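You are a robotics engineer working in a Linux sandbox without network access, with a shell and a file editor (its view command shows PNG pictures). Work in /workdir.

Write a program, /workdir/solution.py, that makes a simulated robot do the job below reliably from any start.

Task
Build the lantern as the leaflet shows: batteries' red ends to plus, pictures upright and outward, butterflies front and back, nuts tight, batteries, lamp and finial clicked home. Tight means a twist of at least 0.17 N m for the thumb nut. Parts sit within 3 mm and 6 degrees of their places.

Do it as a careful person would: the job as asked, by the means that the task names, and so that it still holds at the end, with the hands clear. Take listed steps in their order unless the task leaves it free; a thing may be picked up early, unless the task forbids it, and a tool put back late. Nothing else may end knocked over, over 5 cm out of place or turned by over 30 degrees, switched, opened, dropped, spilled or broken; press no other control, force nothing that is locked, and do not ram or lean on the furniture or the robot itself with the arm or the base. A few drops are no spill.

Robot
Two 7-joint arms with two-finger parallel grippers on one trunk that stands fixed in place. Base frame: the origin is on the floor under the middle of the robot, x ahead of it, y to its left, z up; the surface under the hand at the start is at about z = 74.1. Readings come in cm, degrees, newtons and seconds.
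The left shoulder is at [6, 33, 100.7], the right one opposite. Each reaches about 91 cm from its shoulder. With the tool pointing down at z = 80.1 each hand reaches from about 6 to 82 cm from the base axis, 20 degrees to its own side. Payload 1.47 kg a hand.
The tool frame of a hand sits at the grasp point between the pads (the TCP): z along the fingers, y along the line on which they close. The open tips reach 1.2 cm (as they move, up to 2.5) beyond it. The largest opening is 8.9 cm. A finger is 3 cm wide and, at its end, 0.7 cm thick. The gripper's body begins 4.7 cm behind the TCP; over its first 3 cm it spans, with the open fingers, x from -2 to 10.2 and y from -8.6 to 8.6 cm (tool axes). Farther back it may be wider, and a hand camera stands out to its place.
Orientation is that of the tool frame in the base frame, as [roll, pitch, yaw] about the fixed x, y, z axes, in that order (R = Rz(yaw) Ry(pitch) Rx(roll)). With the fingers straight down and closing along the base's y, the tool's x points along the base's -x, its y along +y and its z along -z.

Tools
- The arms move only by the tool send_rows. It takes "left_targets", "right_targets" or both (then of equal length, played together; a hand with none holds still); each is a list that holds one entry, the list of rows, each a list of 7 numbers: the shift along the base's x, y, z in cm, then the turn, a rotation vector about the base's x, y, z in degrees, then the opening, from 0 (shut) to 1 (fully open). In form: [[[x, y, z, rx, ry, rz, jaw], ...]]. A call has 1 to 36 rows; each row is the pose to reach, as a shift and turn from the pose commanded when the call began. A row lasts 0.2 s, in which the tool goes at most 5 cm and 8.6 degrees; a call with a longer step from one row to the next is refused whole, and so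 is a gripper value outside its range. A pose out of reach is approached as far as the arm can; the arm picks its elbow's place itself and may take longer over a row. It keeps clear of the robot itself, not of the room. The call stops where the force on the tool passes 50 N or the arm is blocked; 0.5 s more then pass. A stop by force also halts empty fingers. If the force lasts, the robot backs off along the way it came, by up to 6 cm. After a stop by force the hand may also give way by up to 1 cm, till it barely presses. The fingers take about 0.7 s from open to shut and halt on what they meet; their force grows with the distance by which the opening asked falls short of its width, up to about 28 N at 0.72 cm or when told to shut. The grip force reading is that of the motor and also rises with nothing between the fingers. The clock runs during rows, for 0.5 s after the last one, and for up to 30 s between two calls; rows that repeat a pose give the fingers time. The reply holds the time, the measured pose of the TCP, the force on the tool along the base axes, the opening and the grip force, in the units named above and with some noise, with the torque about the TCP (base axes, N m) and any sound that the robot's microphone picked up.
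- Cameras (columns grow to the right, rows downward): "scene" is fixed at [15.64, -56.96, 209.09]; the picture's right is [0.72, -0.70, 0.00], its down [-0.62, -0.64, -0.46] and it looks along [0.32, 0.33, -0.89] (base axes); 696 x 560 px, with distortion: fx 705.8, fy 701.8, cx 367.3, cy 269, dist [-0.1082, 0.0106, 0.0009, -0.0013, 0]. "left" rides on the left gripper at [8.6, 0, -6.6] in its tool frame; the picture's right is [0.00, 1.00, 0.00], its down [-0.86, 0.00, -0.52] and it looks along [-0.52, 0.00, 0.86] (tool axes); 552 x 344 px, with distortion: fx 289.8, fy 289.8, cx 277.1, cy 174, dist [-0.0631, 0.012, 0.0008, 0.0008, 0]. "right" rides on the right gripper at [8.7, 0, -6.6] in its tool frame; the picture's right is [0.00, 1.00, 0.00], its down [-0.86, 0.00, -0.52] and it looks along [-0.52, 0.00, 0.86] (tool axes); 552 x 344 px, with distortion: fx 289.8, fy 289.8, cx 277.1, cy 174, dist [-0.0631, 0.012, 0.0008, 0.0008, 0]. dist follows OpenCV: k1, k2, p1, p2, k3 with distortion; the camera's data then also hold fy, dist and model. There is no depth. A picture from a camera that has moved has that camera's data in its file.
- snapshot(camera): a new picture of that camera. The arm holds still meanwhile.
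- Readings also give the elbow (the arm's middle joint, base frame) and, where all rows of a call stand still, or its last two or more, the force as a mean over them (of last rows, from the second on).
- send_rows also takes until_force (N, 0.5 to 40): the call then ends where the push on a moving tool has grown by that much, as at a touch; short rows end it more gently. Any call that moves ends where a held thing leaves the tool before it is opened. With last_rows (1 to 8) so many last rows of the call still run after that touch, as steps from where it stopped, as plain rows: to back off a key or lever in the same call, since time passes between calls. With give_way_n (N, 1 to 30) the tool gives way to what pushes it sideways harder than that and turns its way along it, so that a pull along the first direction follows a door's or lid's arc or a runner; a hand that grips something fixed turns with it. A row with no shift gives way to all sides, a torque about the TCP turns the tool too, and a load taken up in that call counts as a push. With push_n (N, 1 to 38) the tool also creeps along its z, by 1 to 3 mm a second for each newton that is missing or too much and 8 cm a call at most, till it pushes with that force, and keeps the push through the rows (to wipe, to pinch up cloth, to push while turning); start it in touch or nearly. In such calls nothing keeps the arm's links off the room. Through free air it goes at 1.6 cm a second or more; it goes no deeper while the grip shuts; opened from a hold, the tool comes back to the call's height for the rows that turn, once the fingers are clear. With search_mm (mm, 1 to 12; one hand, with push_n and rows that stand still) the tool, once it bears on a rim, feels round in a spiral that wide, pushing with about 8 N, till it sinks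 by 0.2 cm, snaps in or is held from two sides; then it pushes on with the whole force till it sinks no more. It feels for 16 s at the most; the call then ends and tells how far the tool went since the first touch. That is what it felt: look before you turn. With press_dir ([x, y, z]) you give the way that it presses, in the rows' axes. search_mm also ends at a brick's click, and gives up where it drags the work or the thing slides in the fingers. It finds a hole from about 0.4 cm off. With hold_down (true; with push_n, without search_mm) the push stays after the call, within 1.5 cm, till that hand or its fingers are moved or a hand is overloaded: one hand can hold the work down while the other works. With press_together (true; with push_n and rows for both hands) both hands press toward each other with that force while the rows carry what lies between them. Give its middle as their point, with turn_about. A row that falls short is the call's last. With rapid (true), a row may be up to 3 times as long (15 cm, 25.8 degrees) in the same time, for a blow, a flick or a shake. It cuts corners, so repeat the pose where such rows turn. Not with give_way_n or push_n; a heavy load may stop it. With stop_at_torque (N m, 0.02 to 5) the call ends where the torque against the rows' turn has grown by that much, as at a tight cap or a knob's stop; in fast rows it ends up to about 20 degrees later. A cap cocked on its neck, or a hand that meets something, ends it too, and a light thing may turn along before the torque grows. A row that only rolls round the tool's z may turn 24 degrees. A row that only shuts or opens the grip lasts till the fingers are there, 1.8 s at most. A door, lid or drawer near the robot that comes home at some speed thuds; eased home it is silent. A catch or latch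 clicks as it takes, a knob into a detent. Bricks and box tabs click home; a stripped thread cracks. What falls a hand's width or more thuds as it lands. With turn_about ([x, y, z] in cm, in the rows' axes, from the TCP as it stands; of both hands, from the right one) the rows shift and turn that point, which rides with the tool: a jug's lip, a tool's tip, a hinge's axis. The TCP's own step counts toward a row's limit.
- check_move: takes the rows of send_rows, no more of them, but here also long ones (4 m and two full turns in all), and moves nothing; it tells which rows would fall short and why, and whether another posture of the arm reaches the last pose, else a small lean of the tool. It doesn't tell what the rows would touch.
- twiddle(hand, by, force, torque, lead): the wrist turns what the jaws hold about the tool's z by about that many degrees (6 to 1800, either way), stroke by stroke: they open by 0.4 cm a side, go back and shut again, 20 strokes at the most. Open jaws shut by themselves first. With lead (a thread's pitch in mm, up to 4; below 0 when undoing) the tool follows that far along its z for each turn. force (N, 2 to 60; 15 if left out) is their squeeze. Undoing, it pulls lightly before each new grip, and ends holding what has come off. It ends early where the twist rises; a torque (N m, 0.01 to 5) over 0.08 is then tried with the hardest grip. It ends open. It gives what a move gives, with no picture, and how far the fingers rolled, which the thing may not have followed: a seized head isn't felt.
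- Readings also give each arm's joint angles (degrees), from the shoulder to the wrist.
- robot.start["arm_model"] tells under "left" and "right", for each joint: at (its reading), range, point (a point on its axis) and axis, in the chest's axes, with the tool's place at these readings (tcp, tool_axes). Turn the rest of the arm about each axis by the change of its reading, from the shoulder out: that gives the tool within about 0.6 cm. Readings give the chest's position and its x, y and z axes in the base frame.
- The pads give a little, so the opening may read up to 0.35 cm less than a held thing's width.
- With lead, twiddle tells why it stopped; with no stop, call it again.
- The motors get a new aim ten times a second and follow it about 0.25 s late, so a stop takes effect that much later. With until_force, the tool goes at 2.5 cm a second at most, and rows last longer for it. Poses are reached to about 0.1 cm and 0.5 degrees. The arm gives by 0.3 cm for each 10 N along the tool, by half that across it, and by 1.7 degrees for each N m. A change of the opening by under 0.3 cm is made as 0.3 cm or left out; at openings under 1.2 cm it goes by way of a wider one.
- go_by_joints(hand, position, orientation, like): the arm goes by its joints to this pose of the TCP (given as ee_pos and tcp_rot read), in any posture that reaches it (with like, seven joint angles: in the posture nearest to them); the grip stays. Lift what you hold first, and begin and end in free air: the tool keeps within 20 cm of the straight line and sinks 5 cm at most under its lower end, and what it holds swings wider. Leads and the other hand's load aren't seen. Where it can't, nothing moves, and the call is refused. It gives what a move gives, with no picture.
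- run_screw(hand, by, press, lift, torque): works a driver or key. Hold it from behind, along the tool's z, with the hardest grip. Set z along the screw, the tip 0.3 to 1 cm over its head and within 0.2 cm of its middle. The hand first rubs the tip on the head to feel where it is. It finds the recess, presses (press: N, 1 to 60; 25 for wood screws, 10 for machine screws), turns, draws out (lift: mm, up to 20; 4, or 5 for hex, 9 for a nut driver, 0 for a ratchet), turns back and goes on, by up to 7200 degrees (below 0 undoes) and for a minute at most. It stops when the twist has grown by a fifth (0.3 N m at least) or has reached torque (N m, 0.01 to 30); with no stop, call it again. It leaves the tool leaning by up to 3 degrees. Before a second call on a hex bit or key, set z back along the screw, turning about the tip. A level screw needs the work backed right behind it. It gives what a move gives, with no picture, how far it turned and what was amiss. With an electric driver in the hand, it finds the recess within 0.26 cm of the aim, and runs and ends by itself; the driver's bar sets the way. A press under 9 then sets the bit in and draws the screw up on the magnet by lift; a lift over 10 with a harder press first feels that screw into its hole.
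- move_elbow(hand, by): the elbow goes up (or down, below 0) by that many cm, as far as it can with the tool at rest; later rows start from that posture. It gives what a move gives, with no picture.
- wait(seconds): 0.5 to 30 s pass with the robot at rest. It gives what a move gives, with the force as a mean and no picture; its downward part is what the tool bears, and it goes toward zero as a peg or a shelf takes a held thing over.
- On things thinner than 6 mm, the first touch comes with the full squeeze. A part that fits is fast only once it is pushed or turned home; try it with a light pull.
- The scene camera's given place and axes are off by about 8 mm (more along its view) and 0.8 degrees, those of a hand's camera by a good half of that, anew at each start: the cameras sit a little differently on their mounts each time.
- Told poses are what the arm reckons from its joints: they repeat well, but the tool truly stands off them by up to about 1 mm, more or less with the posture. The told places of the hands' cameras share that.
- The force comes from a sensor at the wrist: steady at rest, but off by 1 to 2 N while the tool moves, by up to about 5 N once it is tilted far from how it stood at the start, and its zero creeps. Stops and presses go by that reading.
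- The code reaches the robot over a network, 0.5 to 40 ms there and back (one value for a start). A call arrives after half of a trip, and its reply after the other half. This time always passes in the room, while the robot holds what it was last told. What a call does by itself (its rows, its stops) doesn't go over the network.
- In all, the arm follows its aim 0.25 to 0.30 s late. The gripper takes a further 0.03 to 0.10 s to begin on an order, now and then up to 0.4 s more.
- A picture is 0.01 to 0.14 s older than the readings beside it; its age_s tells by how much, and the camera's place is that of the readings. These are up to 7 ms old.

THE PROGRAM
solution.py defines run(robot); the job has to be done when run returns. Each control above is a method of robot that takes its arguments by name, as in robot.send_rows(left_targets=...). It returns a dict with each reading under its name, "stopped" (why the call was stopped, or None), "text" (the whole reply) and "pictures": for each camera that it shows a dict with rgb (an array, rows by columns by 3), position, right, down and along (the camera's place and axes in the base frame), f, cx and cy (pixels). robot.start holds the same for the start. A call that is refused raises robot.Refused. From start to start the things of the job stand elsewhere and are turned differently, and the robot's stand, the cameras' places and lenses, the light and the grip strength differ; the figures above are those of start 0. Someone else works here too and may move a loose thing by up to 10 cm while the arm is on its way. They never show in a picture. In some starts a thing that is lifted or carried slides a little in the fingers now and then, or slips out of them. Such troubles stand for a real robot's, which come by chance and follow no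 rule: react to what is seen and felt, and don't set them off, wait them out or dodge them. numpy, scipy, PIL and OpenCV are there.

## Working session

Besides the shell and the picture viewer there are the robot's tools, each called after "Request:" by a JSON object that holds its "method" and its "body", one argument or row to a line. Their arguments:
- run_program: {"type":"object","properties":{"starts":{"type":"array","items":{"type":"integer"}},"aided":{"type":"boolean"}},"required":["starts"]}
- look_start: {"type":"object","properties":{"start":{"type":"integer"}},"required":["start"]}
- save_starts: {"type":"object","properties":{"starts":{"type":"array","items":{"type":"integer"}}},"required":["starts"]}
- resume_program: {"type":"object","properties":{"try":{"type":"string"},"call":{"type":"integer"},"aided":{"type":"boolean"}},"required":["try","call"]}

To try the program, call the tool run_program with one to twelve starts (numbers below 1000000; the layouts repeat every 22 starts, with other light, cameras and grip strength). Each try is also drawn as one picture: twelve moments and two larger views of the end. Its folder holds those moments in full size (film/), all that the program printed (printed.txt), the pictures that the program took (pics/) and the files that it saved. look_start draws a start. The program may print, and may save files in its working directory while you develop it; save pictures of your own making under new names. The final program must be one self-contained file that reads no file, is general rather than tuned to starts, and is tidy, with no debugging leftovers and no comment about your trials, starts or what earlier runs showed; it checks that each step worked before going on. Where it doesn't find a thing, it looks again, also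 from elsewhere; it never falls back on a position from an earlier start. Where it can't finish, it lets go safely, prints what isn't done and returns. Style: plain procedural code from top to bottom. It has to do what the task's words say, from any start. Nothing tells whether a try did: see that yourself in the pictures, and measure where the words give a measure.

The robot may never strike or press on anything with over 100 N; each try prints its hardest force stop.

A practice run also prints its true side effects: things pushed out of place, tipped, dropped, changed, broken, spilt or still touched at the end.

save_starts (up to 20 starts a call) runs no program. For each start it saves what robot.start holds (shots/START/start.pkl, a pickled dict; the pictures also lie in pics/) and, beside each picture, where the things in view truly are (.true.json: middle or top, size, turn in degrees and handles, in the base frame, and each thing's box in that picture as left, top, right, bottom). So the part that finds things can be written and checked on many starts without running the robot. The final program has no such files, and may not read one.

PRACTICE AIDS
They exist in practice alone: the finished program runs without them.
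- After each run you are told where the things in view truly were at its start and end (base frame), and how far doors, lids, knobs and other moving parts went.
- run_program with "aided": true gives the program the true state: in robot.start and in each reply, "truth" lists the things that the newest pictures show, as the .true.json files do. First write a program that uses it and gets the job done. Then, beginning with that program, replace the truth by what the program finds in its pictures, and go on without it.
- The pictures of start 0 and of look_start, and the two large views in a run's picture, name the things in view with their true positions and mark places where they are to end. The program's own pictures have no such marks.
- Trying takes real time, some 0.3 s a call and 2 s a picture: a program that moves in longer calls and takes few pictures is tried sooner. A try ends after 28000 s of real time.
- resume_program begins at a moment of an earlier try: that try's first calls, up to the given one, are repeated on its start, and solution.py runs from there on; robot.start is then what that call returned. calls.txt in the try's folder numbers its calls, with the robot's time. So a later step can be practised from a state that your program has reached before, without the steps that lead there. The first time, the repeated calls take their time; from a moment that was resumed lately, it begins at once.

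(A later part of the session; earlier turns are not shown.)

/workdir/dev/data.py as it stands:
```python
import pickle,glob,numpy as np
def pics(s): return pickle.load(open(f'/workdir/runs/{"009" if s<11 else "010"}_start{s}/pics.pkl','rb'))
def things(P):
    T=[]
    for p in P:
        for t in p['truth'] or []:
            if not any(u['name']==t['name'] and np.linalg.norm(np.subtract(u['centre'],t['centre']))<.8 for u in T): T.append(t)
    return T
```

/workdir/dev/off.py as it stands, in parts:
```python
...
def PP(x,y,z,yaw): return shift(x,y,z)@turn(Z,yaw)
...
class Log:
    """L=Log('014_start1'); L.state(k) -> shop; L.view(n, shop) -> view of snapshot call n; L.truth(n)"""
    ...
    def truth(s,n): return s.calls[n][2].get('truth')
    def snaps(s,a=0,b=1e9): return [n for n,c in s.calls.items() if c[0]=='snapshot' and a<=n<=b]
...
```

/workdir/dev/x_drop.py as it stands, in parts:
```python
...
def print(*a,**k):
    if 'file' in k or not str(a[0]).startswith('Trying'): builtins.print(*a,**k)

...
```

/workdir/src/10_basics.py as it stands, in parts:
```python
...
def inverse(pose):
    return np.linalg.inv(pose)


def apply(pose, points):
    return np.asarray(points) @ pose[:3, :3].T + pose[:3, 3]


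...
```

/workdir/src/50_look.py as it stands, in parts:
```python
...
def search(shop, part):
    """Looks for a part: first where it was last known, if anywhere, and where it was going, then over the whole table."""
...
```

Request:
{"method": "run_program", "body": {
  "starts": [136,137,138,139,140,141,142,143,144,145,146,147],
  "aided": true
}}

```text
start 136: the program ran to its end; ended at 774 s after 571 calls; force stops 0; side effects: none; picture: runs/031_start136/film.png
truly, at the start (base frame, cm): lantern base middle [59.0, 3.9, 81.2], turned 176.0 degrees; amber shade middle [46.9, -5.9, 77.4], turned 16.0 degrees; grooved post middle [46.1, 15.1, 79.4], turned -114.0 degrees; grooved post middle [64.9, 14.9, 79.4], turned -115.0 degrees; grooved post middle [72.6, 28.3, 79.4], turned -125.0 degrees; grooved post middle [57.2, 33.7, 79.4], turned -80.0 degrees; butterfly panel middle [71.1, 9.3, 79.8], turned -95.0 degrees; tulip panel middle [72.0, 19.9, 79.8], turned -95.0 degrees; butterfly panel middle [78.6, 19.4, 79.8], turned -95.0 degrees; tulip panel middle [77.7, 8.8, 79.8], turned -95.0 degrees; top frame middle [70.9, -14.4, 75.3], turned -91.0 degrees; lantern roof middle [43.7, -27.1, 77.4], turned 60.0 degrees; battery middle [43.4, 8.2, 75.5], turned -105.0 degrees; battery middle [71.3, -2.9, 75.5], turned 157.0 degrees; lamp unit middle [57.0, -11.6, 77.2], turned -35.0 degrees; thumb nut middle [64.2, -23.3, 75.5], turned 87.0 degrees
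truly, at the end (base frame, cm): lantern base middle [33.8, -1.9, 81.2], turned 179.0 degrees; amber shade middle [33.9, -1.9, 81.5], turned -87.0 degrees; grooved post middle [38.6, 2.6, 80.8], turned -2.0 degrees; grooved post middle [29.1, -6.3, 80.8], turned 89.0 degrees; grooved post middle [38.3, -6.6, 80.8], turned -2.0 degrees; grooved post middle [29.3, 2.8, 80.8], turned 0.0 degrees; butterfly panel middle [33.9, 2.8, 81.0], turned 178.0 degrees; tulip panel middle [29.2, -1.7, 81.0], turned -92.0 degrees; butterfly panel middle [33.7, -6.5, 81.0], turned -2.0 degrees; tulip panel middle [38.5, -1.9, 81.0], turned 88.0 degrees; top frame middle [33.8, -1.8, 85.9], turned -91.0 degrees; lantern roof middle [33.9, -1.7, 88.4], turned -121.0 degrees; lamp unit middle [33.8, -1.9, 79.0], turned 179.0 degrees; thumb nut middle [38.5, 2.6, 87.7], turned -165.0 degrees; thumb nut middle [38.3, -6.6, 87.7], turned 141.0 degrees; resin pen middle [63.0, 47.2, 76.7], turned -95.0 degrees
The lantern is built.

start 137: the program ran to its end; ended at 910 s after 624 calls; force stops 0; side effects: none; picture: runs/031_start137/film.png
truly, at the start (base frame, cm): lantern base middle [53.5, -10.9, 80.2], turned -24.0 degrees; amber shade middle [70.8, -13.4, 76.4], turned -153.0 degrees; grooved post middle [50.3, 9.2, 78.4], turned -131.0 degrees; grooved post middle [61.6, 13.2, 78.4], turned -118.0 degrees; grooved post middle [68.3, 19.9, 78.4], turned -101.0 degrees; grooved post middle [69.8, 24.2, 78.4], turned -103.0 degrees; butterfly panel middle [67.3, -2.5, 78.7], turned -90.0 degrees; tulip panel middle [67.3, 8.1, 78.7], turned -90.0 degrees; butterfly panel middle [73.9, 8.1, 78.7], turned -90.0 degrees; tulip panel middle [73.9,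 -2.5, 78.7], turned -90.0 degrees; top frame middle [71.5, -27.5, 74.3], turned -86.0 degrees; lantern roof middle [64.4, -49.8, 76.3], turned -171.0 degrees; battery middle [76.8, -12.1, 74.5], turned 106.0 degrees; battery middle [37.9, -12.8, 74.5], turned 66.0 degrees; lamp unit middle [46.5, -45.8, 76.2], turned -21.0 degrees; thumb nut middle [56.1, -23.0, 74.5], turned -15.0 degrees
truly, at the end (base frame, cm): lantern base middle [36.3, 4.0, 80.2], turned 2.0 degrees; amber shade middle [36.3, 4.0, 80.5], turned -117.0 degrees; grooved post middle [31.8, -0.8, 79.8], turned -177.0 degrees; grooved post middle [41.1, -0.5, 79.8], turned 1.0 degrees; grooved post middle [40.8, 8.7, 79.8], turned 92.0 degrees; grooved post middle [31.6, 8.4, 79.8], turned 2.0 degrees; butterfly panel middle [36.5, -0.6, 79.9], turned 2.0 degrees; tulip panel middle [41.0, 4.2, 79.9], turned 92.0 degrees; butterfly panel middle [36.2, 8.6, 79.9], turned -178.0 degrees; top frame middle [36.4, 4.1, 84.9], turned -178.0 degrees; lantern roof middle [36.4, 4.1, 87.3], turned -169.0 degrees; lamp unit middle [36.3, 4.0, 78.0], turned 2.0 degrees; thumb nut middle [41.0, -0.5, 86.7], turned -148.0 degrees; thumb nut middle [31.8, -0.7, 86.7], turned 59.0 degrees; thumb nut middle [40.7, 8.7, 86.7], turned -19.0 degrees; thumb nut middle [31.5, 8.5, 86.7], turned -147.0 degrees
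Trying again, as the shade was not seen between the fingers.
The lantern is built.

start 138: the program ran to its end; ended at 825 s after 596 calls; force stops 0; side effects: none; picture: runs/031_start138/film.png
truly, at the start (base frame, cm): lantern base middle [63.6, -9.3, 79.7], turned -99.0 degrees; amber shade middle [48.3, -49.9, 75.9], turned 13.0 degrees; grooved post middle [50.9, 9.3, 77.9], turned -128.0 degrees; grooved post middle [59.6, 20.1, 77.9], turned -135.0 degrees; grooved post middle [72.5, 11.4, 77.9], turned -84.0 degrees; grooved post middle [67.1, 22.5, 77.9], turned -75.0 degrees; butterfly panel middle [73.9, -7.6, 78.3], turned -100.0 degrees; tulip panel middle [75.8, 2.9, 78.3], turned -100.0 degrees; butterfly panel middle [82.3, 1.7, 78.3], turned -100.0 degrees; tulip panel middle [80.4, -8.7, 78.3], turned -100.0 degrees; top frame middle [72.7, -28.9, 73.8], turned -100.0 degrees; lantern roof middle [69.1, -51.3, 75.9], turned 169.0 degrees; battery middle [47.3, -21.2, 74.0], turned 122.0 degrees; battery middle [55.0, -20.5, 74.0], turned -64.0 degrees; lamp unit middle [49.7, -7.8, 75.7], turned -163.0 degrees; thumb nut middle [55.3, -33.0, 74.0], turned -100.0 degrees
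truly, at the end (base frame, cm): lantern base middle [36.1, 3.7, 79.7], turned -90.0 degrees; amber shade middle [36.1, 3.7, 80.0], turned -60.0 degrees; grooved post middle [31.5, 8.4, 79.3], turned 0.0 degrees; grooved post middle [31.4, -0.9, 79.3], turned 90.0 degrees; grooved post middle [40.7, 8.3, 79.3], turned -90.0 degrees; grooved post middle [40.7, -0.9, 79.3], turned -90.0 degrees; butterfly panel middle [31.5, 3.7, 79.5], turned -91.0 degrees; tulip panel middle [36.0, -0.9, 79.5], turned 0.0 degrees; butterfly panel middle [40.8, 3.7, 79.5], turned 90.0 degrees; top frame middle [36.1, 3.8, 84.4], turned 0.0 degrees; lantern roof middle [36.1, 3.8, 86.9], turned 77.0 degrees; lamp unit middle [36.1, 3.7, 77.5], turned 90.0 degrees; thumb nut middle [40.7, -0.9, 86.2], turned -25.0 degrees; thumb nut middle [31.4, 8.3, 86.2], turned -24.0 degrees; thumb nut middle [31.5, -0.9, 86.2], turned 32.0 degrees; thumb nut middle [40.7, 8.3, 86.2], turned 27.0 degrees
Trying again, as the butterfly has moved.
The lantern is built.

start 139: the program ran to its end; ended at 824 s after 563 calls; force stops 0; side effects: none; picture: runs/031_start139/film.png
truly, at the start (base frame, cm): lantern base middle [55.2, 3.3, 79.5], turned -132.0 degrees; amber shade middle [72.5, -12.6, 75.7], turned 12.0 degrees; grooved post middle [67.5, 32.0, 77.7], turned -115.0 degrees; grooved post middle [56.0, 31.5, 77.7], turned -78.0 degrees; grooved post middle [72.9, 34.1, 77.7], turned -106.0 degrees; grooved post middle [62.1, 38.1, 77.7], turned -98.0 degrees; butterfly panel middle [70.7, 10.4, 78.1], turned -83.0 degrees; tulip panel middle [69.3, 20.9, 78.1], turned -83.0 degrees; butterfly panel middle [75.8, 21.7, 78.1], turned -83.0 degrees; tulip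 panel middle [77.2, 11.2, 78.1], turned -83.0 degrees; top frame middle [81.7, -8.2, 73.6], turned -164.0 degrees; lantern roof middle [44.3, -17.5, 75.6], turned 20.0 degrees; battery middle [44.2, 21.3, 73.8], turned 71.0 degrees; battery middle [78.5, 38.1, 73.8], turned -147.0 degrees; lamp unit middle [57.4, -12.2, 75.5], turned 79.0 degrees; thumb nut middle [67.4, -14.3, 73.8], turned -63.0 degrees
truly, at the end (base frame, cm): lantern base middle [55.2, 3.2, 79.5], turned -132.0 degrees; grooved post middle [54.9, 9.7, 79.1], turned 138.0 degrees; grooved post middle [61.7, 3.5, 79.1], turned -42.0 degrees; grooved post middle [48.7, 2.8, 79.1], turned 48.0 degrees; butterfly panel middle [51.8, 6.4, 79.3], turned -132.0 degrees; top frame middle [55.3, 3.2, 84.2], turned -132.0 degrees; lantern roof middle [55.3, 3.2, 86.6], turned -111.0 degrees; thumb nut middle [55.5, -3.3, 86.0], turned 16.0 degrees; thumb nut middle [54.8, 9.7, 86.0], turned 6.0 degrees; thumb nut middle [48.7, 2.8, 86.0], turned -126.0 degrees; thumb nut middle [61.7, 3.5, 86.0], turned 11.0 degrees; crystal finial middle [55.3, 3.2, 90.0], turned 42.0 degrees; resin pen middle [55.3, 49.9, 75.0], turned -78.0 degrees; resin pen middle [54.3, 54.6, 75.0], turned -78.0 degrees; pen rest middle [54.6, 54.7, 74.0], turned -78.0 degrees; resin pen middle [53.2, 59.4, 75.0], turned -78.0 degrees
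The lantern is built.

start 140: the program ran to its end; ended at 969 s after 682 calls; force stops 0; side effects: none; picture: runs/031_start140/film.png
truly, at the start (base frame, cm): lantern base middle [38.8, -25.2, 80.2], turned 172.0 degrees; amber shade middle [49.6, -37.9, 76.4], turned 110.0 degrees; grooved post middle [74.3, 17.9, 78.4], turned -104.0 degrees; grooved post middle [73.6, 10.5, 78.4], turned -89.0 degrees; grooved post middle [68.9, 22.7, 78.4], turned -72.0 degrees; grooved post middle [72.5, 27.1, 78.4], turned -100.0 degrees; butterfly panel middle [68.5, -7.5, 78.7], turned -122.0 degrees; tulip panel middle [74.2, 1.4, 78.7], turned -122.0 degrees; butterfly panel middle [79.7, -2.1, 78.7], turned -122.0 degrees; tulip panel middle [74.1, -11.0, 78.7], turned -122.0 degrees; top frame middle [72.5, -24.7, 74.3], turned 169.0 degrees; lantern roof middle [71.0, -44.6, 76.3], turned 106.0 degrees; battery middle [62.2, 26.3, 74.5], turned -52.0 degrees; battery middle [87.0, 22.4, 74.5], turned 135.0 degrees; lamp unit middle [51.1, 0.0, 76.2], turned -168.0 degrees; thumb nut middle [59.3, -14.5, 74.5], turned -85.0 degrees
truly, at the end (base frame, cm): lantern base middle [35.8, -2.2, 80.2], turned 180.0 degrees; amber shade middle [35.7, -2.1, 80.5], turned 26.0 degrees; grooved post middle [31.1, -6.8, 79.8], turned 90.0 degrees; grooved post middle [31.1, 2.5, 79.8], turned 90.0 degrees; grooved post middle [40.4, 2.4, 79.8], turned 90.0 degrees; grooved post middle [40.4, -6.8, 79.8], turned 0.0 degrees; butterfly panel middle [35.8, 2.5, 79.9], turned 179.0 degrees; tulip panel middle [31.0, -2.1, 79.9], turned -90.0 degrees; butterfly panel middle [35.7, -6.8, 79.9], turned 0.0 degrees; top frame middle [35.8, -2.1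, 84.9], turned 90.0 degrees; lantern roof middle [35.9, -2.0, 87.3], turned -74.0 degrees; lamp unit middle [35.8, -2.2, 78.0], turned 180.0 degrees; thumb nut middle [31.2, 2.5, 86.7], turned -103.0 degrees; thumb nut middle [40.3, -6.8, 86.7], turned -83.0 degrees; thumb nut middle [40.4, 2.4, 86.7], turned -18.0 degrees; thumb nut middle [31.1, -6.7, 86.7], turned 155.0 degrees
Trying again, as the hand was stopped on its way up.
The lantern is built.

start 141: the program ran to its end; ended at 1318 s after 852 calls; force stops 0; side effects: none; picture: runs/031_start141/film.png
truly, at the start (base frame, cm): lantern base middle [43.4, 29.2, 79.4], turned 26.0 degrees; amber shade middle [70.0, -10.9, 75.6], turned -48.0 degrees; grooved post middle [64.1, 13.7, 77.6], turned -83.0 degrees; grooved post middle [57.0, 27.2, 77.6], turned -88.0 degrees; grooved post middle [60.8, 21.6, 77.6], turned -107.0 degrees; grooved post middle [61.3, 31.2, 77.6], turned -86.0 degrees; butterfly panel middle [68.7, 8.1, 78.0], turned -105.0 degrees; tulip panel middle [71.4, 18.3, 78.0], turned -105.0 degrees; butterfly panel middle [77.8, 16.7, 78.0], turned -105.0 degrees; tulip panel middle [75.1, 6.4, 78.0], turned -105.0 degrees; top frame middle [42.5, 2.2, 73.5], turned -163.0 degrees; lantern roof middle [64.5, -20.7, 75.5], turned -58.0 degrees; battery middle [63.1, -5.2, 73.7], turned -122.0 degrees; battery middle [42.5, 14.2, 73.7], turned -14.0 degrees; lamp unit middle [36.9, -12.4, 75.4], turned -170.0 degrees; thumb nut middle [55.0, -14.0, 73.7], turned -92.0 degrees
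truly, at the end (base frame, cm): lantern base middle [43.4, 29.3, 79.4], turned 26.0 degrees; grooved post middle [49.6, 27.2, 79.0], turned -64.0 degrees; grooved post middle [41.3, 23.2, 79.0], turned -64.0 degrees; grooved post middle [37.3, 31.4, 79.0], turned -154.0 degrees; butterfly panel middle [45.5, 25.1, 79.2], turned 26.0 degrees; tulip panel middle [39.3, 27.3, 79.2], turned -64.0 degrees; top frame middle [43.5, 29.3, 84.1], turned -154.0 degrees; lantern roof middle [43.6, 29.3, 86.5], turned -28.0 degrees; thumb nut middle [41.3, 23.1, 85.9], turned 145.0 degrees; thumb nut middle [45.5, 35.4, 85.9], turned 61.0 degrees; thumb nut middle [37.3, 31.4, 85.9], turned 14.0 degrees; thumb nut middle [49.6, 27.2, 85.9], turned 85.0 degrees; crystal finial middle [43.6, 29.3, 89.9], turned -51.0 degrees; resin pen middle [61.4, 42.7, 74.9], turned -94.0 degrees; resin pen middle [61.7, 47.5, 74.9], turned -94.0 degrees; pen rest middle [62.1, 47.5, 73.9], turned -94.0 degrees
Trying again, as the battery was not seen between the fingers.
Trying again, as the hand was stopped on its way across.
Trying again, as the hand was stopped on its way up.
Trying again, as the hand was stopped on its way up.
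The lantern is built.

start 142: the program ran to its end; ended at 909 s after 635 calls; force stops 0; side effects: none; picture: runs/031_start142/film.png
truly, at the start (base frame, cm): lantern base middle [52.1, 1.0, 81.0], turned 123.0 degrees; amber shade middle [70.1, -13.9, 77.2], turned -104.0 degrees; grooved post middle [64.0, 28.9, 79.2], turned -77.0 degrees; grooved post middle [57.8, 31.7, 79.2], turned -103.0 degrees; grooved post middle [54.6, 27.3, 79.2], turned -70.0 degrees; grooved post middle [48.6, 38.1, 79.2], turned -37.0 degrees; butterfly panel middle [74.9, 15.9, 79.6], turned -66.0 degrees; tulip panel middle [70.7, 25.6, 79.6], turned -66.0 degrees; butterfly panel middle [76.7, 28.2, 79.6], turned -66.0 degrees; tulip panel middle [81.0, 18.5, 79.6], turned -66.0 degrees; top frame middle [83.4, -3.3, 75.1], turned -75.0 degrees; lantern roof middle [74.9, -34.1, 77.1], turned 81.0 degrees; battery middle [43.4, 13.2, 75.3], turned -40.0 degrees; battery middle [75.1, 5.8, 75.3], turned 156.0 degrees; lamp unit middle [52.7, -16.6, 77.0], turned 1.0 degrees; thumb nut middle [64.9, -16.8, 75.3], turned -68.0 degrees
truly, at the end (base frame, cm): lantern base middle [42.5, 0.1, 81.0], turned 90.0 degrees; amber shade middle [42.6, 0.1, 81.3], turned -42.0 degrees; grooved post middle [37.9, -4.5, 80.6], turned 90.0 degrees; grooved post middle [38.0, 4.7, 80.6], turned 0.0 degrees; grooved post middle [47.1, -4.5, 80.6], turned -1.0 degrees; grooved post middle [47.2, 4.7, 80.6], turned 180.0 degrees; butterfly panel middle [47.2, 0.1, 80.8], turned 90.0 degrees; tulip panel middle [42.6, 4.8, 80.8], turned -180.0 degrees; butterfly panel middle [37.9, 0.1, 80.8], turned -90.0 degrees; tulip panel middle [42.6, -4.6, 80.8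], turned 0.0 degrees; top frame middle [42.6, 0.2, 85.7], turned 180.0 degrees; lantern roof middle [42.6, 0.2, 88.1], turned 170.0 degrees; lamp unit middle [42.5, 0.1, 78.8], turned 90.0 degrees; thumb nut middle [47.1, 4.7, 87.5], turned -100.0 degrees; thumb nut middle [47.1, -4.5, 87.5], turned 21.0 degrees; thumb nut middle [37.9, -4.5, 87.5], turned -37.0 degrees
The lantern is built.

start 143: the program ran to its end; ended at 971 s after 655 calls; force stops 0; side effects: none; picture: runs/031_start143/film.png
truly, at the start (base frame, cm): lantern base middle [58.6, -5.8, 80.4], turned -96.0 degrees; amber shade middle [57.0, -28.8, 76.6], turned -102.0 degrees; grooved post middle [49.4, 12.9, 78.6], turned -100.0 degrees; grooved post middle [58.2, 20.1, 78.6], turned -100.0 degrees; grooved post middle [67.6, 23.0, 78.6], turned -69.0 degrees; grooved post middle [55.8, 28.2, 78.6], turned -81.0 degrees; butterfly panel middle [70.6, 4.2, 79.0], turned -102.0 degrees; tulip panel middle [72.8, 14.6, 79.0], turned -102.0 degrees; butterfly panel middle [79.3, 13.2, 79.0], turned -102.0 degrees; tulip panel middle [77.0, 2.8, 79.0], turned -102.0 degrees; top frame middle [73.8, -15.0, 74.5], turned -83.0 degrees; lantern roof middle [67.4, -39.9, 76.6], turned -82.0 degrees; battery middle [76.8, 30.7, 74.7], turned -138.0 degrees; battery middle [62.9, 20.4, 74.7], turned -92.0 degrees; lamp unit middle [38.1, -8.7, 76.4], turned -110.0 degrees; thumb nut middle [54.8, -23.7, 74.7], turned 138.0 degrees
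truly, at the end (base frame, cm): lantern base middle [35.9, 8.0, 80.4], turned -90.0 degrees; amber shade middle [36.0, 8.0, 80.7], turned 93.0 degrees; grooved post middle [31.4, 12.7, 80.0], turned 90.0 degrees; grooved post middle [31.3, 3.4, 80.0], turned -90.0 degrees; grooved post middle [40.6, 12.6, 80.0], turned 0.0 degrees; grooved post middle [40.5, 3.3, 80.0], turned 90.0 degrees; butterfly panel middle [31.2, 8.1, 80.2], turned -91.0 degrees; tulip panel middle [35.9, 3.3, 80.2], turned -1.0 degrees; butterfly panel middle [40.5, 7.9, 80.2], turned 89.0 degrees; tulip panel middle [36.0, 12.7, 80.2], turned 179.0 degrees; top frame middle [36.0, 8.1, 85.1], turned 180.0 degrees; lantern roof middle [36.1, 8.1, 87.6], turned -172.0 degrees; lamp unit middle [35.9, 8.0, 78.2], turned 90.0 degrees; thumb nut middle [40.5, 12.6, 86.9], turned 92.0 degrees; resin pen middle [63.8, 42.9, 75.9], turned -94.0 degrees; resin pen middle [64.1, 47.7, 75.9], turned -94.0 degrees
Trying again, as the battery was not seen between the fingers.
The lantern is built.

start 144: the program ran to its end; ended at 778 s after 583 calls; force stops 0; side effects: none; picture: runs/031_start144/film.png
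truly, at the start (base frame, cm): lantern base middle [48.5, -26.1, 79.8], turned 59.0 degrees; amber shade middle [61.2, -46.2, 76.0], turned -32.0 degrees; grooved post middle [68.0, 1.7, 78.0], turned -87.0 degrees; grooved post middle [57.3, 6.0, 78.0], turned -84.0 degrees; grooved post middle [62.4, 4.6, 78.0], turned -109.0 degrees; grooved post middle [69.5, 15.2, 78.0], turned -124.0 degrees; butterfly panel middle [77.7, -13.4, 78.3], turned -100.0 degrees; tulip panel middle [79.6, -2.9, 78.3], turned -100.0 degrees; butterfly panel middle [86.1, -4.1, 78.3], turned -100.0 degrees; tulip panel middle [84.2, -14.5, 78.3], turned -100.0 degrees; top frame middle [77.5, -35.6, 73.9], turned -112.0 degrees; lantern roof middle [71.9, -48.5, 75.9], turned 86.0 degrees; battery middle [71.3, -23.4, 74.1], turned 4.0 degrees; battery middle [71.8, -16.6, 74.1], turned 120.0 degrees; lamp unit middle [60.0, -55.8, 75.8], turned -150.0 degrees; thumb nut middle [60.7, -30.7, 74.1], turned -71.0 degrees
truly, at the end (base frame, cm): lantern base middle [42.0, 0.0, 79.8], turned 45.0 degrees; amber shade middle [42.1, 0.1, 80.1], turned -163.0 degrees; grooved post middle [42.1, 6.6, 79.4], turned -136.0 degrees; grooved post middle [41.9, -6.5, 79.4], turned -136.0 degrees; grooved post middle [48.6, 0.0, 79.4], turned 45.0 degrees; grooved post middle [35.5, 0.0, 79.4], turned 44.0 degrees; tulip panel middle [45.3, 3.3, 79.5], turned 135.0 degrees; butterfly panel middle [38.8, 3.3, 79.5], turned -135.0 degrees; top frame middle [42.1, 0.0, 84.5], turned -135.0 degrees; lantern roof middle [42.2, 0.1, 86.9], turned 130.0 degrees; lamp unit middle [42.0, 0.0, 77.6], turned -135.0 degrees; thumb nut middle [48.5, 0.0, 86.3], turned 153.0 degrees; thumb nut middle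 [42.1, 6.5, 86.3], turned -94.0 degrees; thumb nut middle [42.0, -6.5, 86.3], turned 107.0 degrees; thumb nut middle [35.5, 0.1, 86.3], turned -87.0 degrees; crystal finial middle [42.2, 0.1, 90.2], turned -58.0 degrees
The lantern is built.

start 145: the program ran to its end; ended at 1036 s after 711 calls; force stops 0; side effects: none; picture: runs/031_start145/film.png
truly, at the start (base frame, cm): lantern base middle [61.1, -5.6, 80.7], turned 1.0 degrees; amber shade middle [50.0, -8.7, 76.9], turned -44.0 degrees; grooved post middle [66.0, 14.4, 78.9], turned -82.0 degrees; grooved post middle [53.1, 13.2, 78.9], turned -123.0 degrees; grooved post middle [61.7, 15.8, 78.9], turned -57.0 degrees; grooved post middle [53.1, 22.7, 78.9], turned -54.0 degrees; butterfly panel middle [72.0, -4.6, 79.2], turned -89.0 degrees; tulip panel middle [71.8, 6.0, 79.2], turned -89.0 degrees; butterfly panel middle [78.4, 6.1, 79.2], turned -89.0 degrees; tulip panel middle [78.6, -4.5, 79.2], turned -89.0 degrees; top frame middle [76.3, -20.4, 74.8], turned -77.0 degrees; lantern roof middle [79.7, -35.2, 76.8], turned -86.0 degrees; battery middle [66.3, 21.9, 75.0], turned 21.0 degrees; battery middle [56.6, -21.7, 75.0], turned 146.0 degrees; lamp unit middle [44.2, 4.9, 76.7], turned 161.0 degrees; thumb nut middle [48.8, -22.1, 75.0], turned 144.0 degrees
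truly, at the end (base frame, cm): lantern base middle [31.9, 17.8, 80.7], turned 0.0 degrees; amber shade middle [31.9, 17.8, 81.0], turned -121.0 degrees; grooved post middle [27.3, 22.4, 80.3], turned -89.0 degrees; grooved post middle [27.4, 13.2, 80.3], turned -89.0 degrees; grooved post middle [36.5, 22.5, 80.3], turned -90.0 degrees; grooved post middle [36.6, 13.2, 80.3], turned 90.0 degrees; butterfly panel middle [32.0, 13.1, 80.4], turned 0.0 degrees; tulip panel middle [36.6, 17.8, 80.4], turned 91.0 degrees; butterfly panel middle [31.9, 22.5, 80.4], turned -179.0 degrees; tulip panel middle [27.3, 17.8, 80.4], turned -89.0 degrees; top frame middle [32.0, 17.9, 85.4], turned 90.0 degrees; thumb nut middle [27.4, 13.2, 87.2], turned -20.0 degrees; thumb nut middle [36.6, 13.3, 87.2], turned 160.0 degrees; thumb nut middle [36.5, 22.5, 87.2], turned -111.0 degrees; thumb nut middle [27.3, 22.4, 87.2], turned 101.0 degrees; resin pen middle [58.2, 38.6, 76.2], turned -84.0 degrees
Trying again, as the hand was stopped on its way across.
Trying again, as the post slipped out.
The lantern is built.

start 146: the program ran to its end; ended at 1042 s after 680 calls; force stops 0; side effects: none; picture: runs/031_start146/film.png
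truly, at the start (base frame, cm): lantern base middle [52.7, -3.2, 79.5], turned 104.0 degrees; amber shade middle [63.3, -38.6, 75.7], turned 136.0 degrees; grooved post middle [53.6, 20.6, 77.7], turned -79.0 degrees; grooved post middle [51.8, 28.4, 77.7], turned -119.0 degrees; grooved post middle [64.4, 26.2, 77.7], turned -56.0 degrees; grooved post middle [60.1, 29.6, 77.7], turned -81.0 degrees; butterfly panel middle [71.3, 5.3, 78.0], turned -76.0 degrees; tulip panel middle [68.7, 15.5, 78.0], turned -76.0 degrees; butterfly panel middle [75.1, 17.2, 78.0], turned -76.0 degrees; tulip panel middle [77.7, 6.9, 78.0], turned -76.0 degrees; top frame middle [69.6, -12.9, 73.6], turned -100.0 degrees; lantern roof middle [76.1, -41.3, 75.6], turned 108.0 degrees; battery middle [49.8, -17.5, 73.8], turned 35.0 degrees; battery middle [62.7, 35.6, 73.8], turned -116.0 degrees; lamp unit middle [36.1, -21.7, 75.5], turned -135.0 degrees; thumb nut middle [66.6, -24.8, 73.8], turned -88.0 degrees
truly, at the end (base frame, cm): lantern base middle [52.8, -3.1, 79.5], turned 104.0 degrees; amber shade middle [52.8, -3.2, 79.8], turned 79.0 degrees; grooved post middle [58.4, -6.5, 79.1], turned -165.0 degrees; grooved post middle [56.1, 2.4, 79.1], turned 104.0 degrees; grooved post middle [49.5, -8.7, 79.1], turned 104.0 degrees; grooved post middle [47.2, 0.1, 79.1], turned 14.0 degrees; butterfly panel middle [57.4, -2.0, 79.2], turned 104.0 degrees; tulip panel middle [51.7, 1.4, 79.2], turned -166.0 degrees; butterfly panel middle [48.3, -4.3, 79.2], turned -76.0 degrees; top frame middle [52.9, -3.1, 84.2], turned -166.0 degrees; lamp unit middle [52.8, -3.1, 77.3], turned -76.0 degrees; thumb nut middle [47.2, 0.2, 86.0], turned 34.0 degrees; thumb nut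 middle [58.4, -6.5, 86.0], turned -157.0 degrees; thumb nut middle [49.4, -8.7, 86.0], turned 29.0 degrees; thumb nut middle [56.1, 2.4, 86.0], turned -134.0 degrees; crystal finial middle [52.9, -3.1, 89.9], turned 47.0 degrees
Trying again, as the hand was stopped on its way up.
Trying again, as the hand was stopped on its way across.
The lantern is built.

start 147: the program ran to its end; ended at 757 s after 566 calls; force stops 0; side effects: none; picture: runs/031_start147/film.png
truly, at the start (base frame, cm): lantern base middle [59.2, 1.1, 81.3], turned -97.0 degrees; amber shade middle [47.0, 3.0, 77.5], turned 99.0 degrees; grooved post middle [43.9, 21.5, 79.5], turned -106.0 degrees; grooved post middle [49.2, 30.3, 79.5], turned -64.0 degrees; grooved post middle [56.5, 31.8, 79.5], turned -127.0 degrees; grooved post middle [57.6, 23.3, 79.5], turned -96.0 degrees; butterfly panel middle [70.9, 6.1, 79.8], turned -93.0 degrees; tulip panel middle [71.5, 16.7, 79.8], turned -93.0 degrees; butterfly panel middle [78.1, 16.3, 79.8], turned -93.0 degrees; tulip panel middle [77.5, 5.7, 79.8], turned -93.0 degrees; top frame middle [71.4, -17.7, 75.4], turned -2.0 degrees; lantern roof middle [70.2, -30.5, 77.4], turned -68.0 degrees; battery middle [76.3, 29.9, 75.6], turned 154.0 degrees; battery middle [65.5, 17.2, 75.6], turned 150.0 degrees; lamp unit middle [41.4, -12.6, 77.3], turned 127.0 degrees; thumb nut middle [57.4, -11.5, 75.6], turned -82.0 degrees
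truly, at the end (base frame, cm): lantern base middle [33.9, -0.1, 81.3], turned -90.0 degrees; amber shade middle [33.9, -0.1, 81.6], turned -34.0 degrees; grooved post middle [29.4, 4.6, 80.9], turned -90.0 degrees; grooved post middle [29.3, -4.6, 80.9], turned 1.0 degrees; grooved post middle [38.5, 4.6, 80.9], turned -90.0 degrees; grooved post middle [38.5, -4.7, 80.9], turned -180.0 degrees; butterfly panel middle [29.2, 0.0, 81.0], turned -91.0 degrees; tulip panel middle [33.9, -4.7, 81.0], turned 0.0 degrees; butterfly panel middle [38.5, -0.1, 81.0], turned 90.0 degrees; tulip panel middle [33.9, 4.6, 81.0], turned 180.0 degrees; top frame middle [33.9, 0.0, 86.0], turned -90.0 degrees; lantern roof middle [34.0, 0.1, 88.4], turned -160.0 degrees; lamp unit middle [33.9, -0.1, 79.1], turned 90.0 degrees; thumb nut middle [29.3, -4.7, 87.8], turned -127.0 degrees; thumb nut middle [38.5, -4.7, 87.8], turned -175.0 degrees; thumb nut middle [29.3, 4.6, 87.8], turned -160.0 degrees
The lantern is built.
```

```bash
cd /workdir && cat > dev/batt.py <<'E'
exec(open('/workdir/dev/off.py').read())
import re
for d in sorted(sum([glob.glob(f'/workdir/runs/{r}_*') for r in sys.argv[1:]],[])):
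    L=Log(os.path.basename(d));n=int(re.search(r'#(\d+) t\d+ === STEP 2.0',L.txt)[1]);m=int(re.search(r'#(\d+) t\d+ === STEP 3.0',L.txt)[1]);out=None
    for k in L.snaps(n-1,m):
        T=L.truth(k) or []
        if k==L.snaps(n-1,m)[0] and not out and len(sys.argv)==2 and 0: print(T[0])
        b=[t for t in T if 'base' in t['name']];c=[t for t in T if 'battery' in t['name']]
        if b and len(c)==2 and not out:
            key=lambda t:[v for kk,v in t.items() if 'turn' in kk][0];pos=lambda t:np.array(t.get('middle'))
            B=PP(*pos(b[0]),key(b[0]));out=[(apply(inverse(B),pos(t)).round(1).tolist(),round((key(t)-key(b[0])+180)%360-180)) for t in c]
    print(os.path.basename(d),out,'snaps',L.txt.count('snap'))
E
timeout 500 python dev/batt.py 029 030 031 2>&1 | cut -c1-140 | head -40
```

```text
Traceback (most recent call last):
  File "/workdir/dev/batt.py", line 11, in <module>
    B=PP(*pos(b[0]),key(b[0]));out=[(apply(inverse(B),pos(t)).round(1).tolist(),round((key(t)-key(b[0])+180)%360-180)) for t in c]
TypeError: iteration over a 0-d array
```

```bash
cd /workdir && cat src/10*.py src/25*.py
```

```text
"""Builds the lantern kit. Lengths are in cm, angles in degrees, poses are 4 x 4 matrices in the robot's base frame."""
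import itertools

import cv2
import numpy as np
from scipy.spatial.transform import Rotation

HANDS = ("left", "right")
SIDE = {"left": 1, "right": -1}
X, Y, Z = np.eye(3)


# ---------------------------------------------------------------- poses

def shift(x=0.0, y=0.0, z=0.0):
    pose = np.eye(4)
    pose[:3, 3] = x, y, z
    return pose


def spins(axis, angles):
    """Rotation matrices about one axis, one for each angle."""
    angles = np.radians(angles)[..., None, None]
    cross = np.array([[0, -axis[2], axis[1]], [axis[2], 0, -axis[0]], [-axis[1], axis[0], 0]])
    return np.eye(3) + np.sin(angles) * cross + (1 - np.cos(angles)) * (cross @ cross)


def turn(axis, angle):
    pose = np.eye(4)
    pose[:3, :3] = spins(axis, np.float64(angle))
    return pose


def from_step(step):
    """The pose for a shift and a rotation vector."""
    pose = shift(*step[:3])
    pose[:3, :3] = Rotation.from_rotvec(step[3:], degrees=True).as_matrix()
    return pose


def step_between(start, end):
    """The shift and the rotation vector, in base axes, that lead from one pose to another."""
    rotation = Rotation.from_matrix(end[:3, :3] @ start[:3, :3].T)
    return np.r_[end[:3, 3] - start[:3, 3], rotation.as_rotvec(degrees=True)]


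def inverse(pose):
    return np.linalg.inv(pose)


def apply(pose, points):
    return np.asarray(points) @ pose[:3, :3].T + pose[:3, 3]


def length(vectors):
    return np.linalg.norm(vectors, axis=-1)


def unit(vectors):
    return vectors / np.maximum(length(vectors), 1e-9)[..., None]


def heading(vector):
    return np.degrees(np.arctan2(vector[1], vector[0]))


def wrapped(angle, period=360):
    return (angle + period / 2) % period - period / 2


def lean(pose):
    """The angle between a pose's z and straight up."""
    return np.degrees(np.arccos(np.clip(pose[2, 2], -1, 1)))


# ---------------------------------------------------------------- arm kinematics

def read_arm(start, hand):
    model = start["arm_model"][hand]
    chest = np.array(start["chest position"], float)
    tool = shift(*(chest + model["tcp"]))
    tool[:3, :3] = Rotation.from_euler("xyz", start[hand + "_tcp_rot"], degrees=True).as_matrix()
    return {"at": np.array(model["at"]), "range": np.array(model["range"]), "points": chest + model["point"],
            "axes": unit(np.array(model["axis"])), "tool": tool}


def arm_shape(arm, joints):
    """The places of the seven joints and the tool's pose in a posture."""
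    link = np.eye(4)
    places = []
    for point, axis, angle in zip(arm["points"], arm["axes"], joints - arm["at"]):
        places.append(apply(link, point))
        link = link @ shift(*point) @ turn(axis, angle) @ shift(*-point)
    return np.array(places), link @ arm["tool"]


def angles_for_dot(fixed, axis, turned, value):
    """Both turns about axis after which turned has the given dot product with fixed (nan where there is none)."""
    along = (fixed @ axis) * (turned @ axis)
    cosine, sine = turned @ fixed - along, turned @ np.cross(fixed, axis)
    with np.errstate(invalid="ignore"):
        spread = np.arccos((value - along) / np.hypot(cosine, sine))
    return np.degrees([np.arctan2(sine, cosine) + spread, np.arctan2(sine, cosine) - spread])


def angle_about(axis, start, end):
    cosine = np.sum(start * end, -1) - (start @ axis) * (end @ axis)
    return np.degrees(np.arctan2(np.cross(start, end) @ axis, cosine))


def within_reach(arm, pose):
    """Whether the outstretched arm would be long enough for a pose."""
    places = arm["points"][[0, 3, 4, 6]]
    return length(apply(pose @ inverse(arm["tool"]), places[3]) - places[0]) < length(np.diff(places, axis=0)).sum()


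def postures(arm, pose):
    """The postures that reach a pose well inside the joints' ranges, the most relaxed first."""
    axes, at = arm["axes"], arm["at"]
    shoulder, elbow, wrist, flange = arm["points"][[0, 3, 4, 6]]
    last = pose @ inverse(arm["tool"])
    q7 = np.arange(-168.0, 169.0) - at[6]
    link6 = last[:3, :3] @ spins(axes[6], -q7)
    back = shoulder - apply(last, flange) - link6 @ (wrist - flange)
    upper, fore = shoulder - elbow, wrist - elbow
    bends = angles_for_dot(upper, axes[3], fore, (upper @ upper + fore @ fore - length(back) ** 2) / 2)
    q4 = np.max(wrapped(bends + at[3] - 20) + 20, axis=0) - at[3]
    if not np.any(q4 + at[3] > 40):
        return np.zeros((0, 7))
    back6 = np.einsum("nij,ni->nj", link6, back)
    back4 = spins(axes[3], -q4) @ upper - fore
    found = []
    for q6 in angles_for_dot(axes[4], axes[5], back6, back4 @ axes[4]):
        q5 = angle_about(axes[4], np.einsum("nij,nj->ni", spins(axes[5], q6), back6), back4)
        link3 = link6 @ spins(axes[5], -q6) @ spins(axes[4], -q5) @ spins(axes[3], -q4)
        for q2 in angles_for_dot(axes[0], axes[1], axes[2], link3 @ axes[2] @ axes[0]):
            q1 = angle_about(axes[0], spins(axes[1], q2) @ axes[2], link3 @ axes[2])
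            q3 = angle_about(axes[2], axes[0] @ link3, axes[0] @ spins(axes[1], q2))
            found.append(wrapped(np.stack([q1, q2, q3, q4, q5, q6, q7], 1) + at))
    found = np.concatenate(found)
    inside = np.all((found > arm["range"][:, 0] + 6) & (found < arm["range"][:, 1] - 6), axis=1)
    found = found[inside & np.all(np.abs(found[:, :5] - [0, 0, 0, 103, 0]) < [105, 75, 105, 63, 105], axis=1)]
    return found[np.argsort(strain(found))]


def strain(joints):
    """How awkward a posture is: twisted links, a nearly straight elbow or a last joint near its end."""
    return ((joints[..., 2] / 45) ** 2 + (joints[..., 4] / 70) ** 2 + (np.maximum(60 - joints[..., 3], 0) / 20) ** 2
            + (np.maximum(np.abs(joints[..., 6]) - 150, 0) / 18) ** 2)



def tipped(angle, middle, height, axis=Y):
    """The pose of a part that has tipped by an angle, with the point middle on its z at a height over the origin."""
    return shift(z=height) @ turn(axis, angle) @ shift(z=-middle)


def pinches(middle, width, depth, headings, slants):
    """Ways to pinch a part round the origin of the pose middle, coming down its z or slanting about the line on
    which the fingers close. The tips go as far as depth past that point."""
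    return [(middle @ turn(Z, around) @ turn(Y, 180 + slant), width, depth)
            for around in headings for slant in sorted({sign * slant for slant in slants for sign in (1, -1)})]


UPRIGHT, IN_RACK = np.eye(4), shift(z=0.6)
ROUND, SQUARE = range(0, 360, 15), range(0, 360, 90)
SLANTS = (0, 10, 20, 28, 35, 45)
PANELS = ("butterfly", "tulip")
PANEL_PINCHES = (pinches(shift(z=8.1), 7.8, 0.6, (90, 270), SLANTS + (55, 62)) + pinches(shift(z=8.35), 7.8, 0.35, (90, 270), SLANTS)
                 + sum((pinches(shift(z=z), 7.8, 0.6, (90, 270), (50, 70, 90, 110, 130)) for z in (1.7, 4.35, 7)), []))

# For each kind: its shape, how many there are, the ways to pinch it, the ways it may rest, and more of them after a
# fall. A rest is a pose, the turn after which the colours look the same, and the twists that only the edges tell apart.
# "clarity" is for the kinds whose edges show less well than the others'.
KINDS = {
    "base": {"shape": base_shape(), "count": 1, "rests": [(UPRIGHT, 90, (0, 90))],
             "pinches": pinches(shift(z=2.7), 5.7, 0.7, (90, 270), [0])},
    "frame": {"shape": frame_shape(), "count": 1, "rests": [(UPRIGHT, 90, [0])],
              "pinches": sum((pinches(turn(Z, side) @ shift(0, 4.4, 0.55), 3.2, 0.4, (0, 180), SLANTS) for side in SQUARE), [])},
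    "butterfly": {"shape": panel_shape(("blue", -3.3, 3.3, 7.4, 8.3), ("orange", -3, 3, 4.2, 6.8)), "count": 2, "clarity": 0.85,
                  "rests": [(IN_RACK, 180, (0, 180))], "falls": [(tipped(-90, 6, 0.15, X), 360, [0])], "pinches": PANEL_PINCHES},
    "tulip": {"shape": panel_shape(("crimson", -1.7, 1.7, 4.6, 7.4)), "count": 2, "clarity": 0.85,
              "rests": [(IN_RACK, 0, range(0, 360, 24))], "falls": [(tipped(-90, 6, 0.15, X), 0, range(0, 360, 24))],
              "pinches": PANEL_PINCHES},
    "panel's back": {"shape": block("paper", -3.9, 3.9, -0.15, 0.15, 0, 8.7), "count": 0,
                     "rests": [], "falls": [(tipped(90, 4.35, 0.15, X), 90, (0, 90))]},
    "rack": {"shape": rack_shape(), "count": 1},
    "leaflet": {"shape": leaflet_shape(), "count": 1, "rests": [(turn(X, -30), 360, [0])]},
    "roof": {"shape": roof_shape(), "count": 1, "rests": [(UPRIGHT, 0, [0])],
             "pinches": pinches(shift(z=3.3), 2.98, 0.6, ROUND, SLANTS[:4])},
    "lamp": {"shape": lamp_shape(), "count": 1, "rests": [(UPRIGHT, 90, range(0, 180, 30))],
             "pinches": pinches(shift(z=3.2), 2.4, 0.8, ROUND, [0]) + pinches(shift(z=1.5), 5.8, 0.8, (0, 180), SLANTS[1:])
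             + pinches(shift(z=1.5), 6.3, 0.8, (90, 270), SLANTS[1:])},
    "shade": {"shape": shade_shape(), "count": 1, "rests": [(UPRIGHT, 0, [0]), (tipped(90, 2.6, 1.6), 180, [0])],
              "pinches": pinches(shift(z=4.2), 3.2, 1.2, ROUND, SLANTS + (90,))
              + pinches(shift(z=2.6) @ turn(Y, -90), 5.2, 1.2, (90, 270), SLANTS)},
    "post": {"shape": post_shape(), "count": 4, "rests": [(UPRIGHT, 0, (0, 30, 60)), (tipped(90, 4.6, 1.1), 180, [0])],
             "pinches": pinches(shift(z=8), 2.2, 1.2, SQUARE, SLANTS) + pinches(shift(z=4.6), 2.2, 1, SQUARE, (70, 90, 110))},
    "battery": {"shape": battery_shape(), "count": 2, "clarity": 0.75, "rests": [(tipped(90, 0, 0.7), 360, [0])],
                "pinches": pinches(UPRIGHT, 1.4, 0.35, (0, 180, -8, 8, 172, 188), [90 + way * slant for slant in SLANTS for way in (-1, 1)])
                + pinches(turn(Y, -90), 5, 0.55, (90, 270), SLANTS)},
    "finial": {"shape": finial_shape(), "count": 1, "clarity": 0.65, "rests": [(UPRIGHT, 0, [0]), (tipped(84, 1.7, 1.1), 360, [0])],
               "falls": [(tipped(123, 2.1, 1.2), 360, [0]), (tipped(180, 3.25, 0), 0, [0])],
               "pinches": pinches(shift(z=2.1), 2.3, 0.9, ROUND, SLANTS + (55, 70, 90, 110, 125, 135, 145))
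               + pinches(shift(z=1.65) @ turn(Y, -90), 3.3, 0.9, (90, 270), SLANTS)},
    "nut": {"shape": nut_shape(), "count": 4, "clarity": 0.8, "rests": [(UPRIGHT, 0, [0])],
            "falls": [(tipped(180, 1.4, 0), 0, [0]), (tipped(90, 0.75, 1.12), 0, range(0, 360, 30))],
            "pinches": pinches(shift(z=0.8), 2.24, 0.45, ROUND, SLANTS + (55, 90, 125, 135, 145, 160, 180))},
}
PARTS = [kind for kind in KINDS if "pinches" in KINDS[kind]]


def rests_of(kind, fallen):
    """A kind's rests, each after the kind whose look it then has."""
    sides = (kind, "panel's back") if kind in PANELS else (kind,)
    return [(side, *rest) for side in sides for rest in KINDS[side]["rests"] + (KINDS[side].get("falls", []) if fallen else [])]
```

```bash
cd /workdir && python - <<'E' | cut -c1-400
exec(open('/workdir/dev/off.py').read())
L=Log('031_start136');print(L.truth(L.snaps(100,200)[0])[0])
E
```

```text
{'name': 'lantern base', 'centre': [34.0, -2.0, 81.2], 'size': [13.6, 13.6, 12.8], 'yaw': -180.0, 'tilt': 0, 'foot_top_z': [74.8, 87.6]}
```

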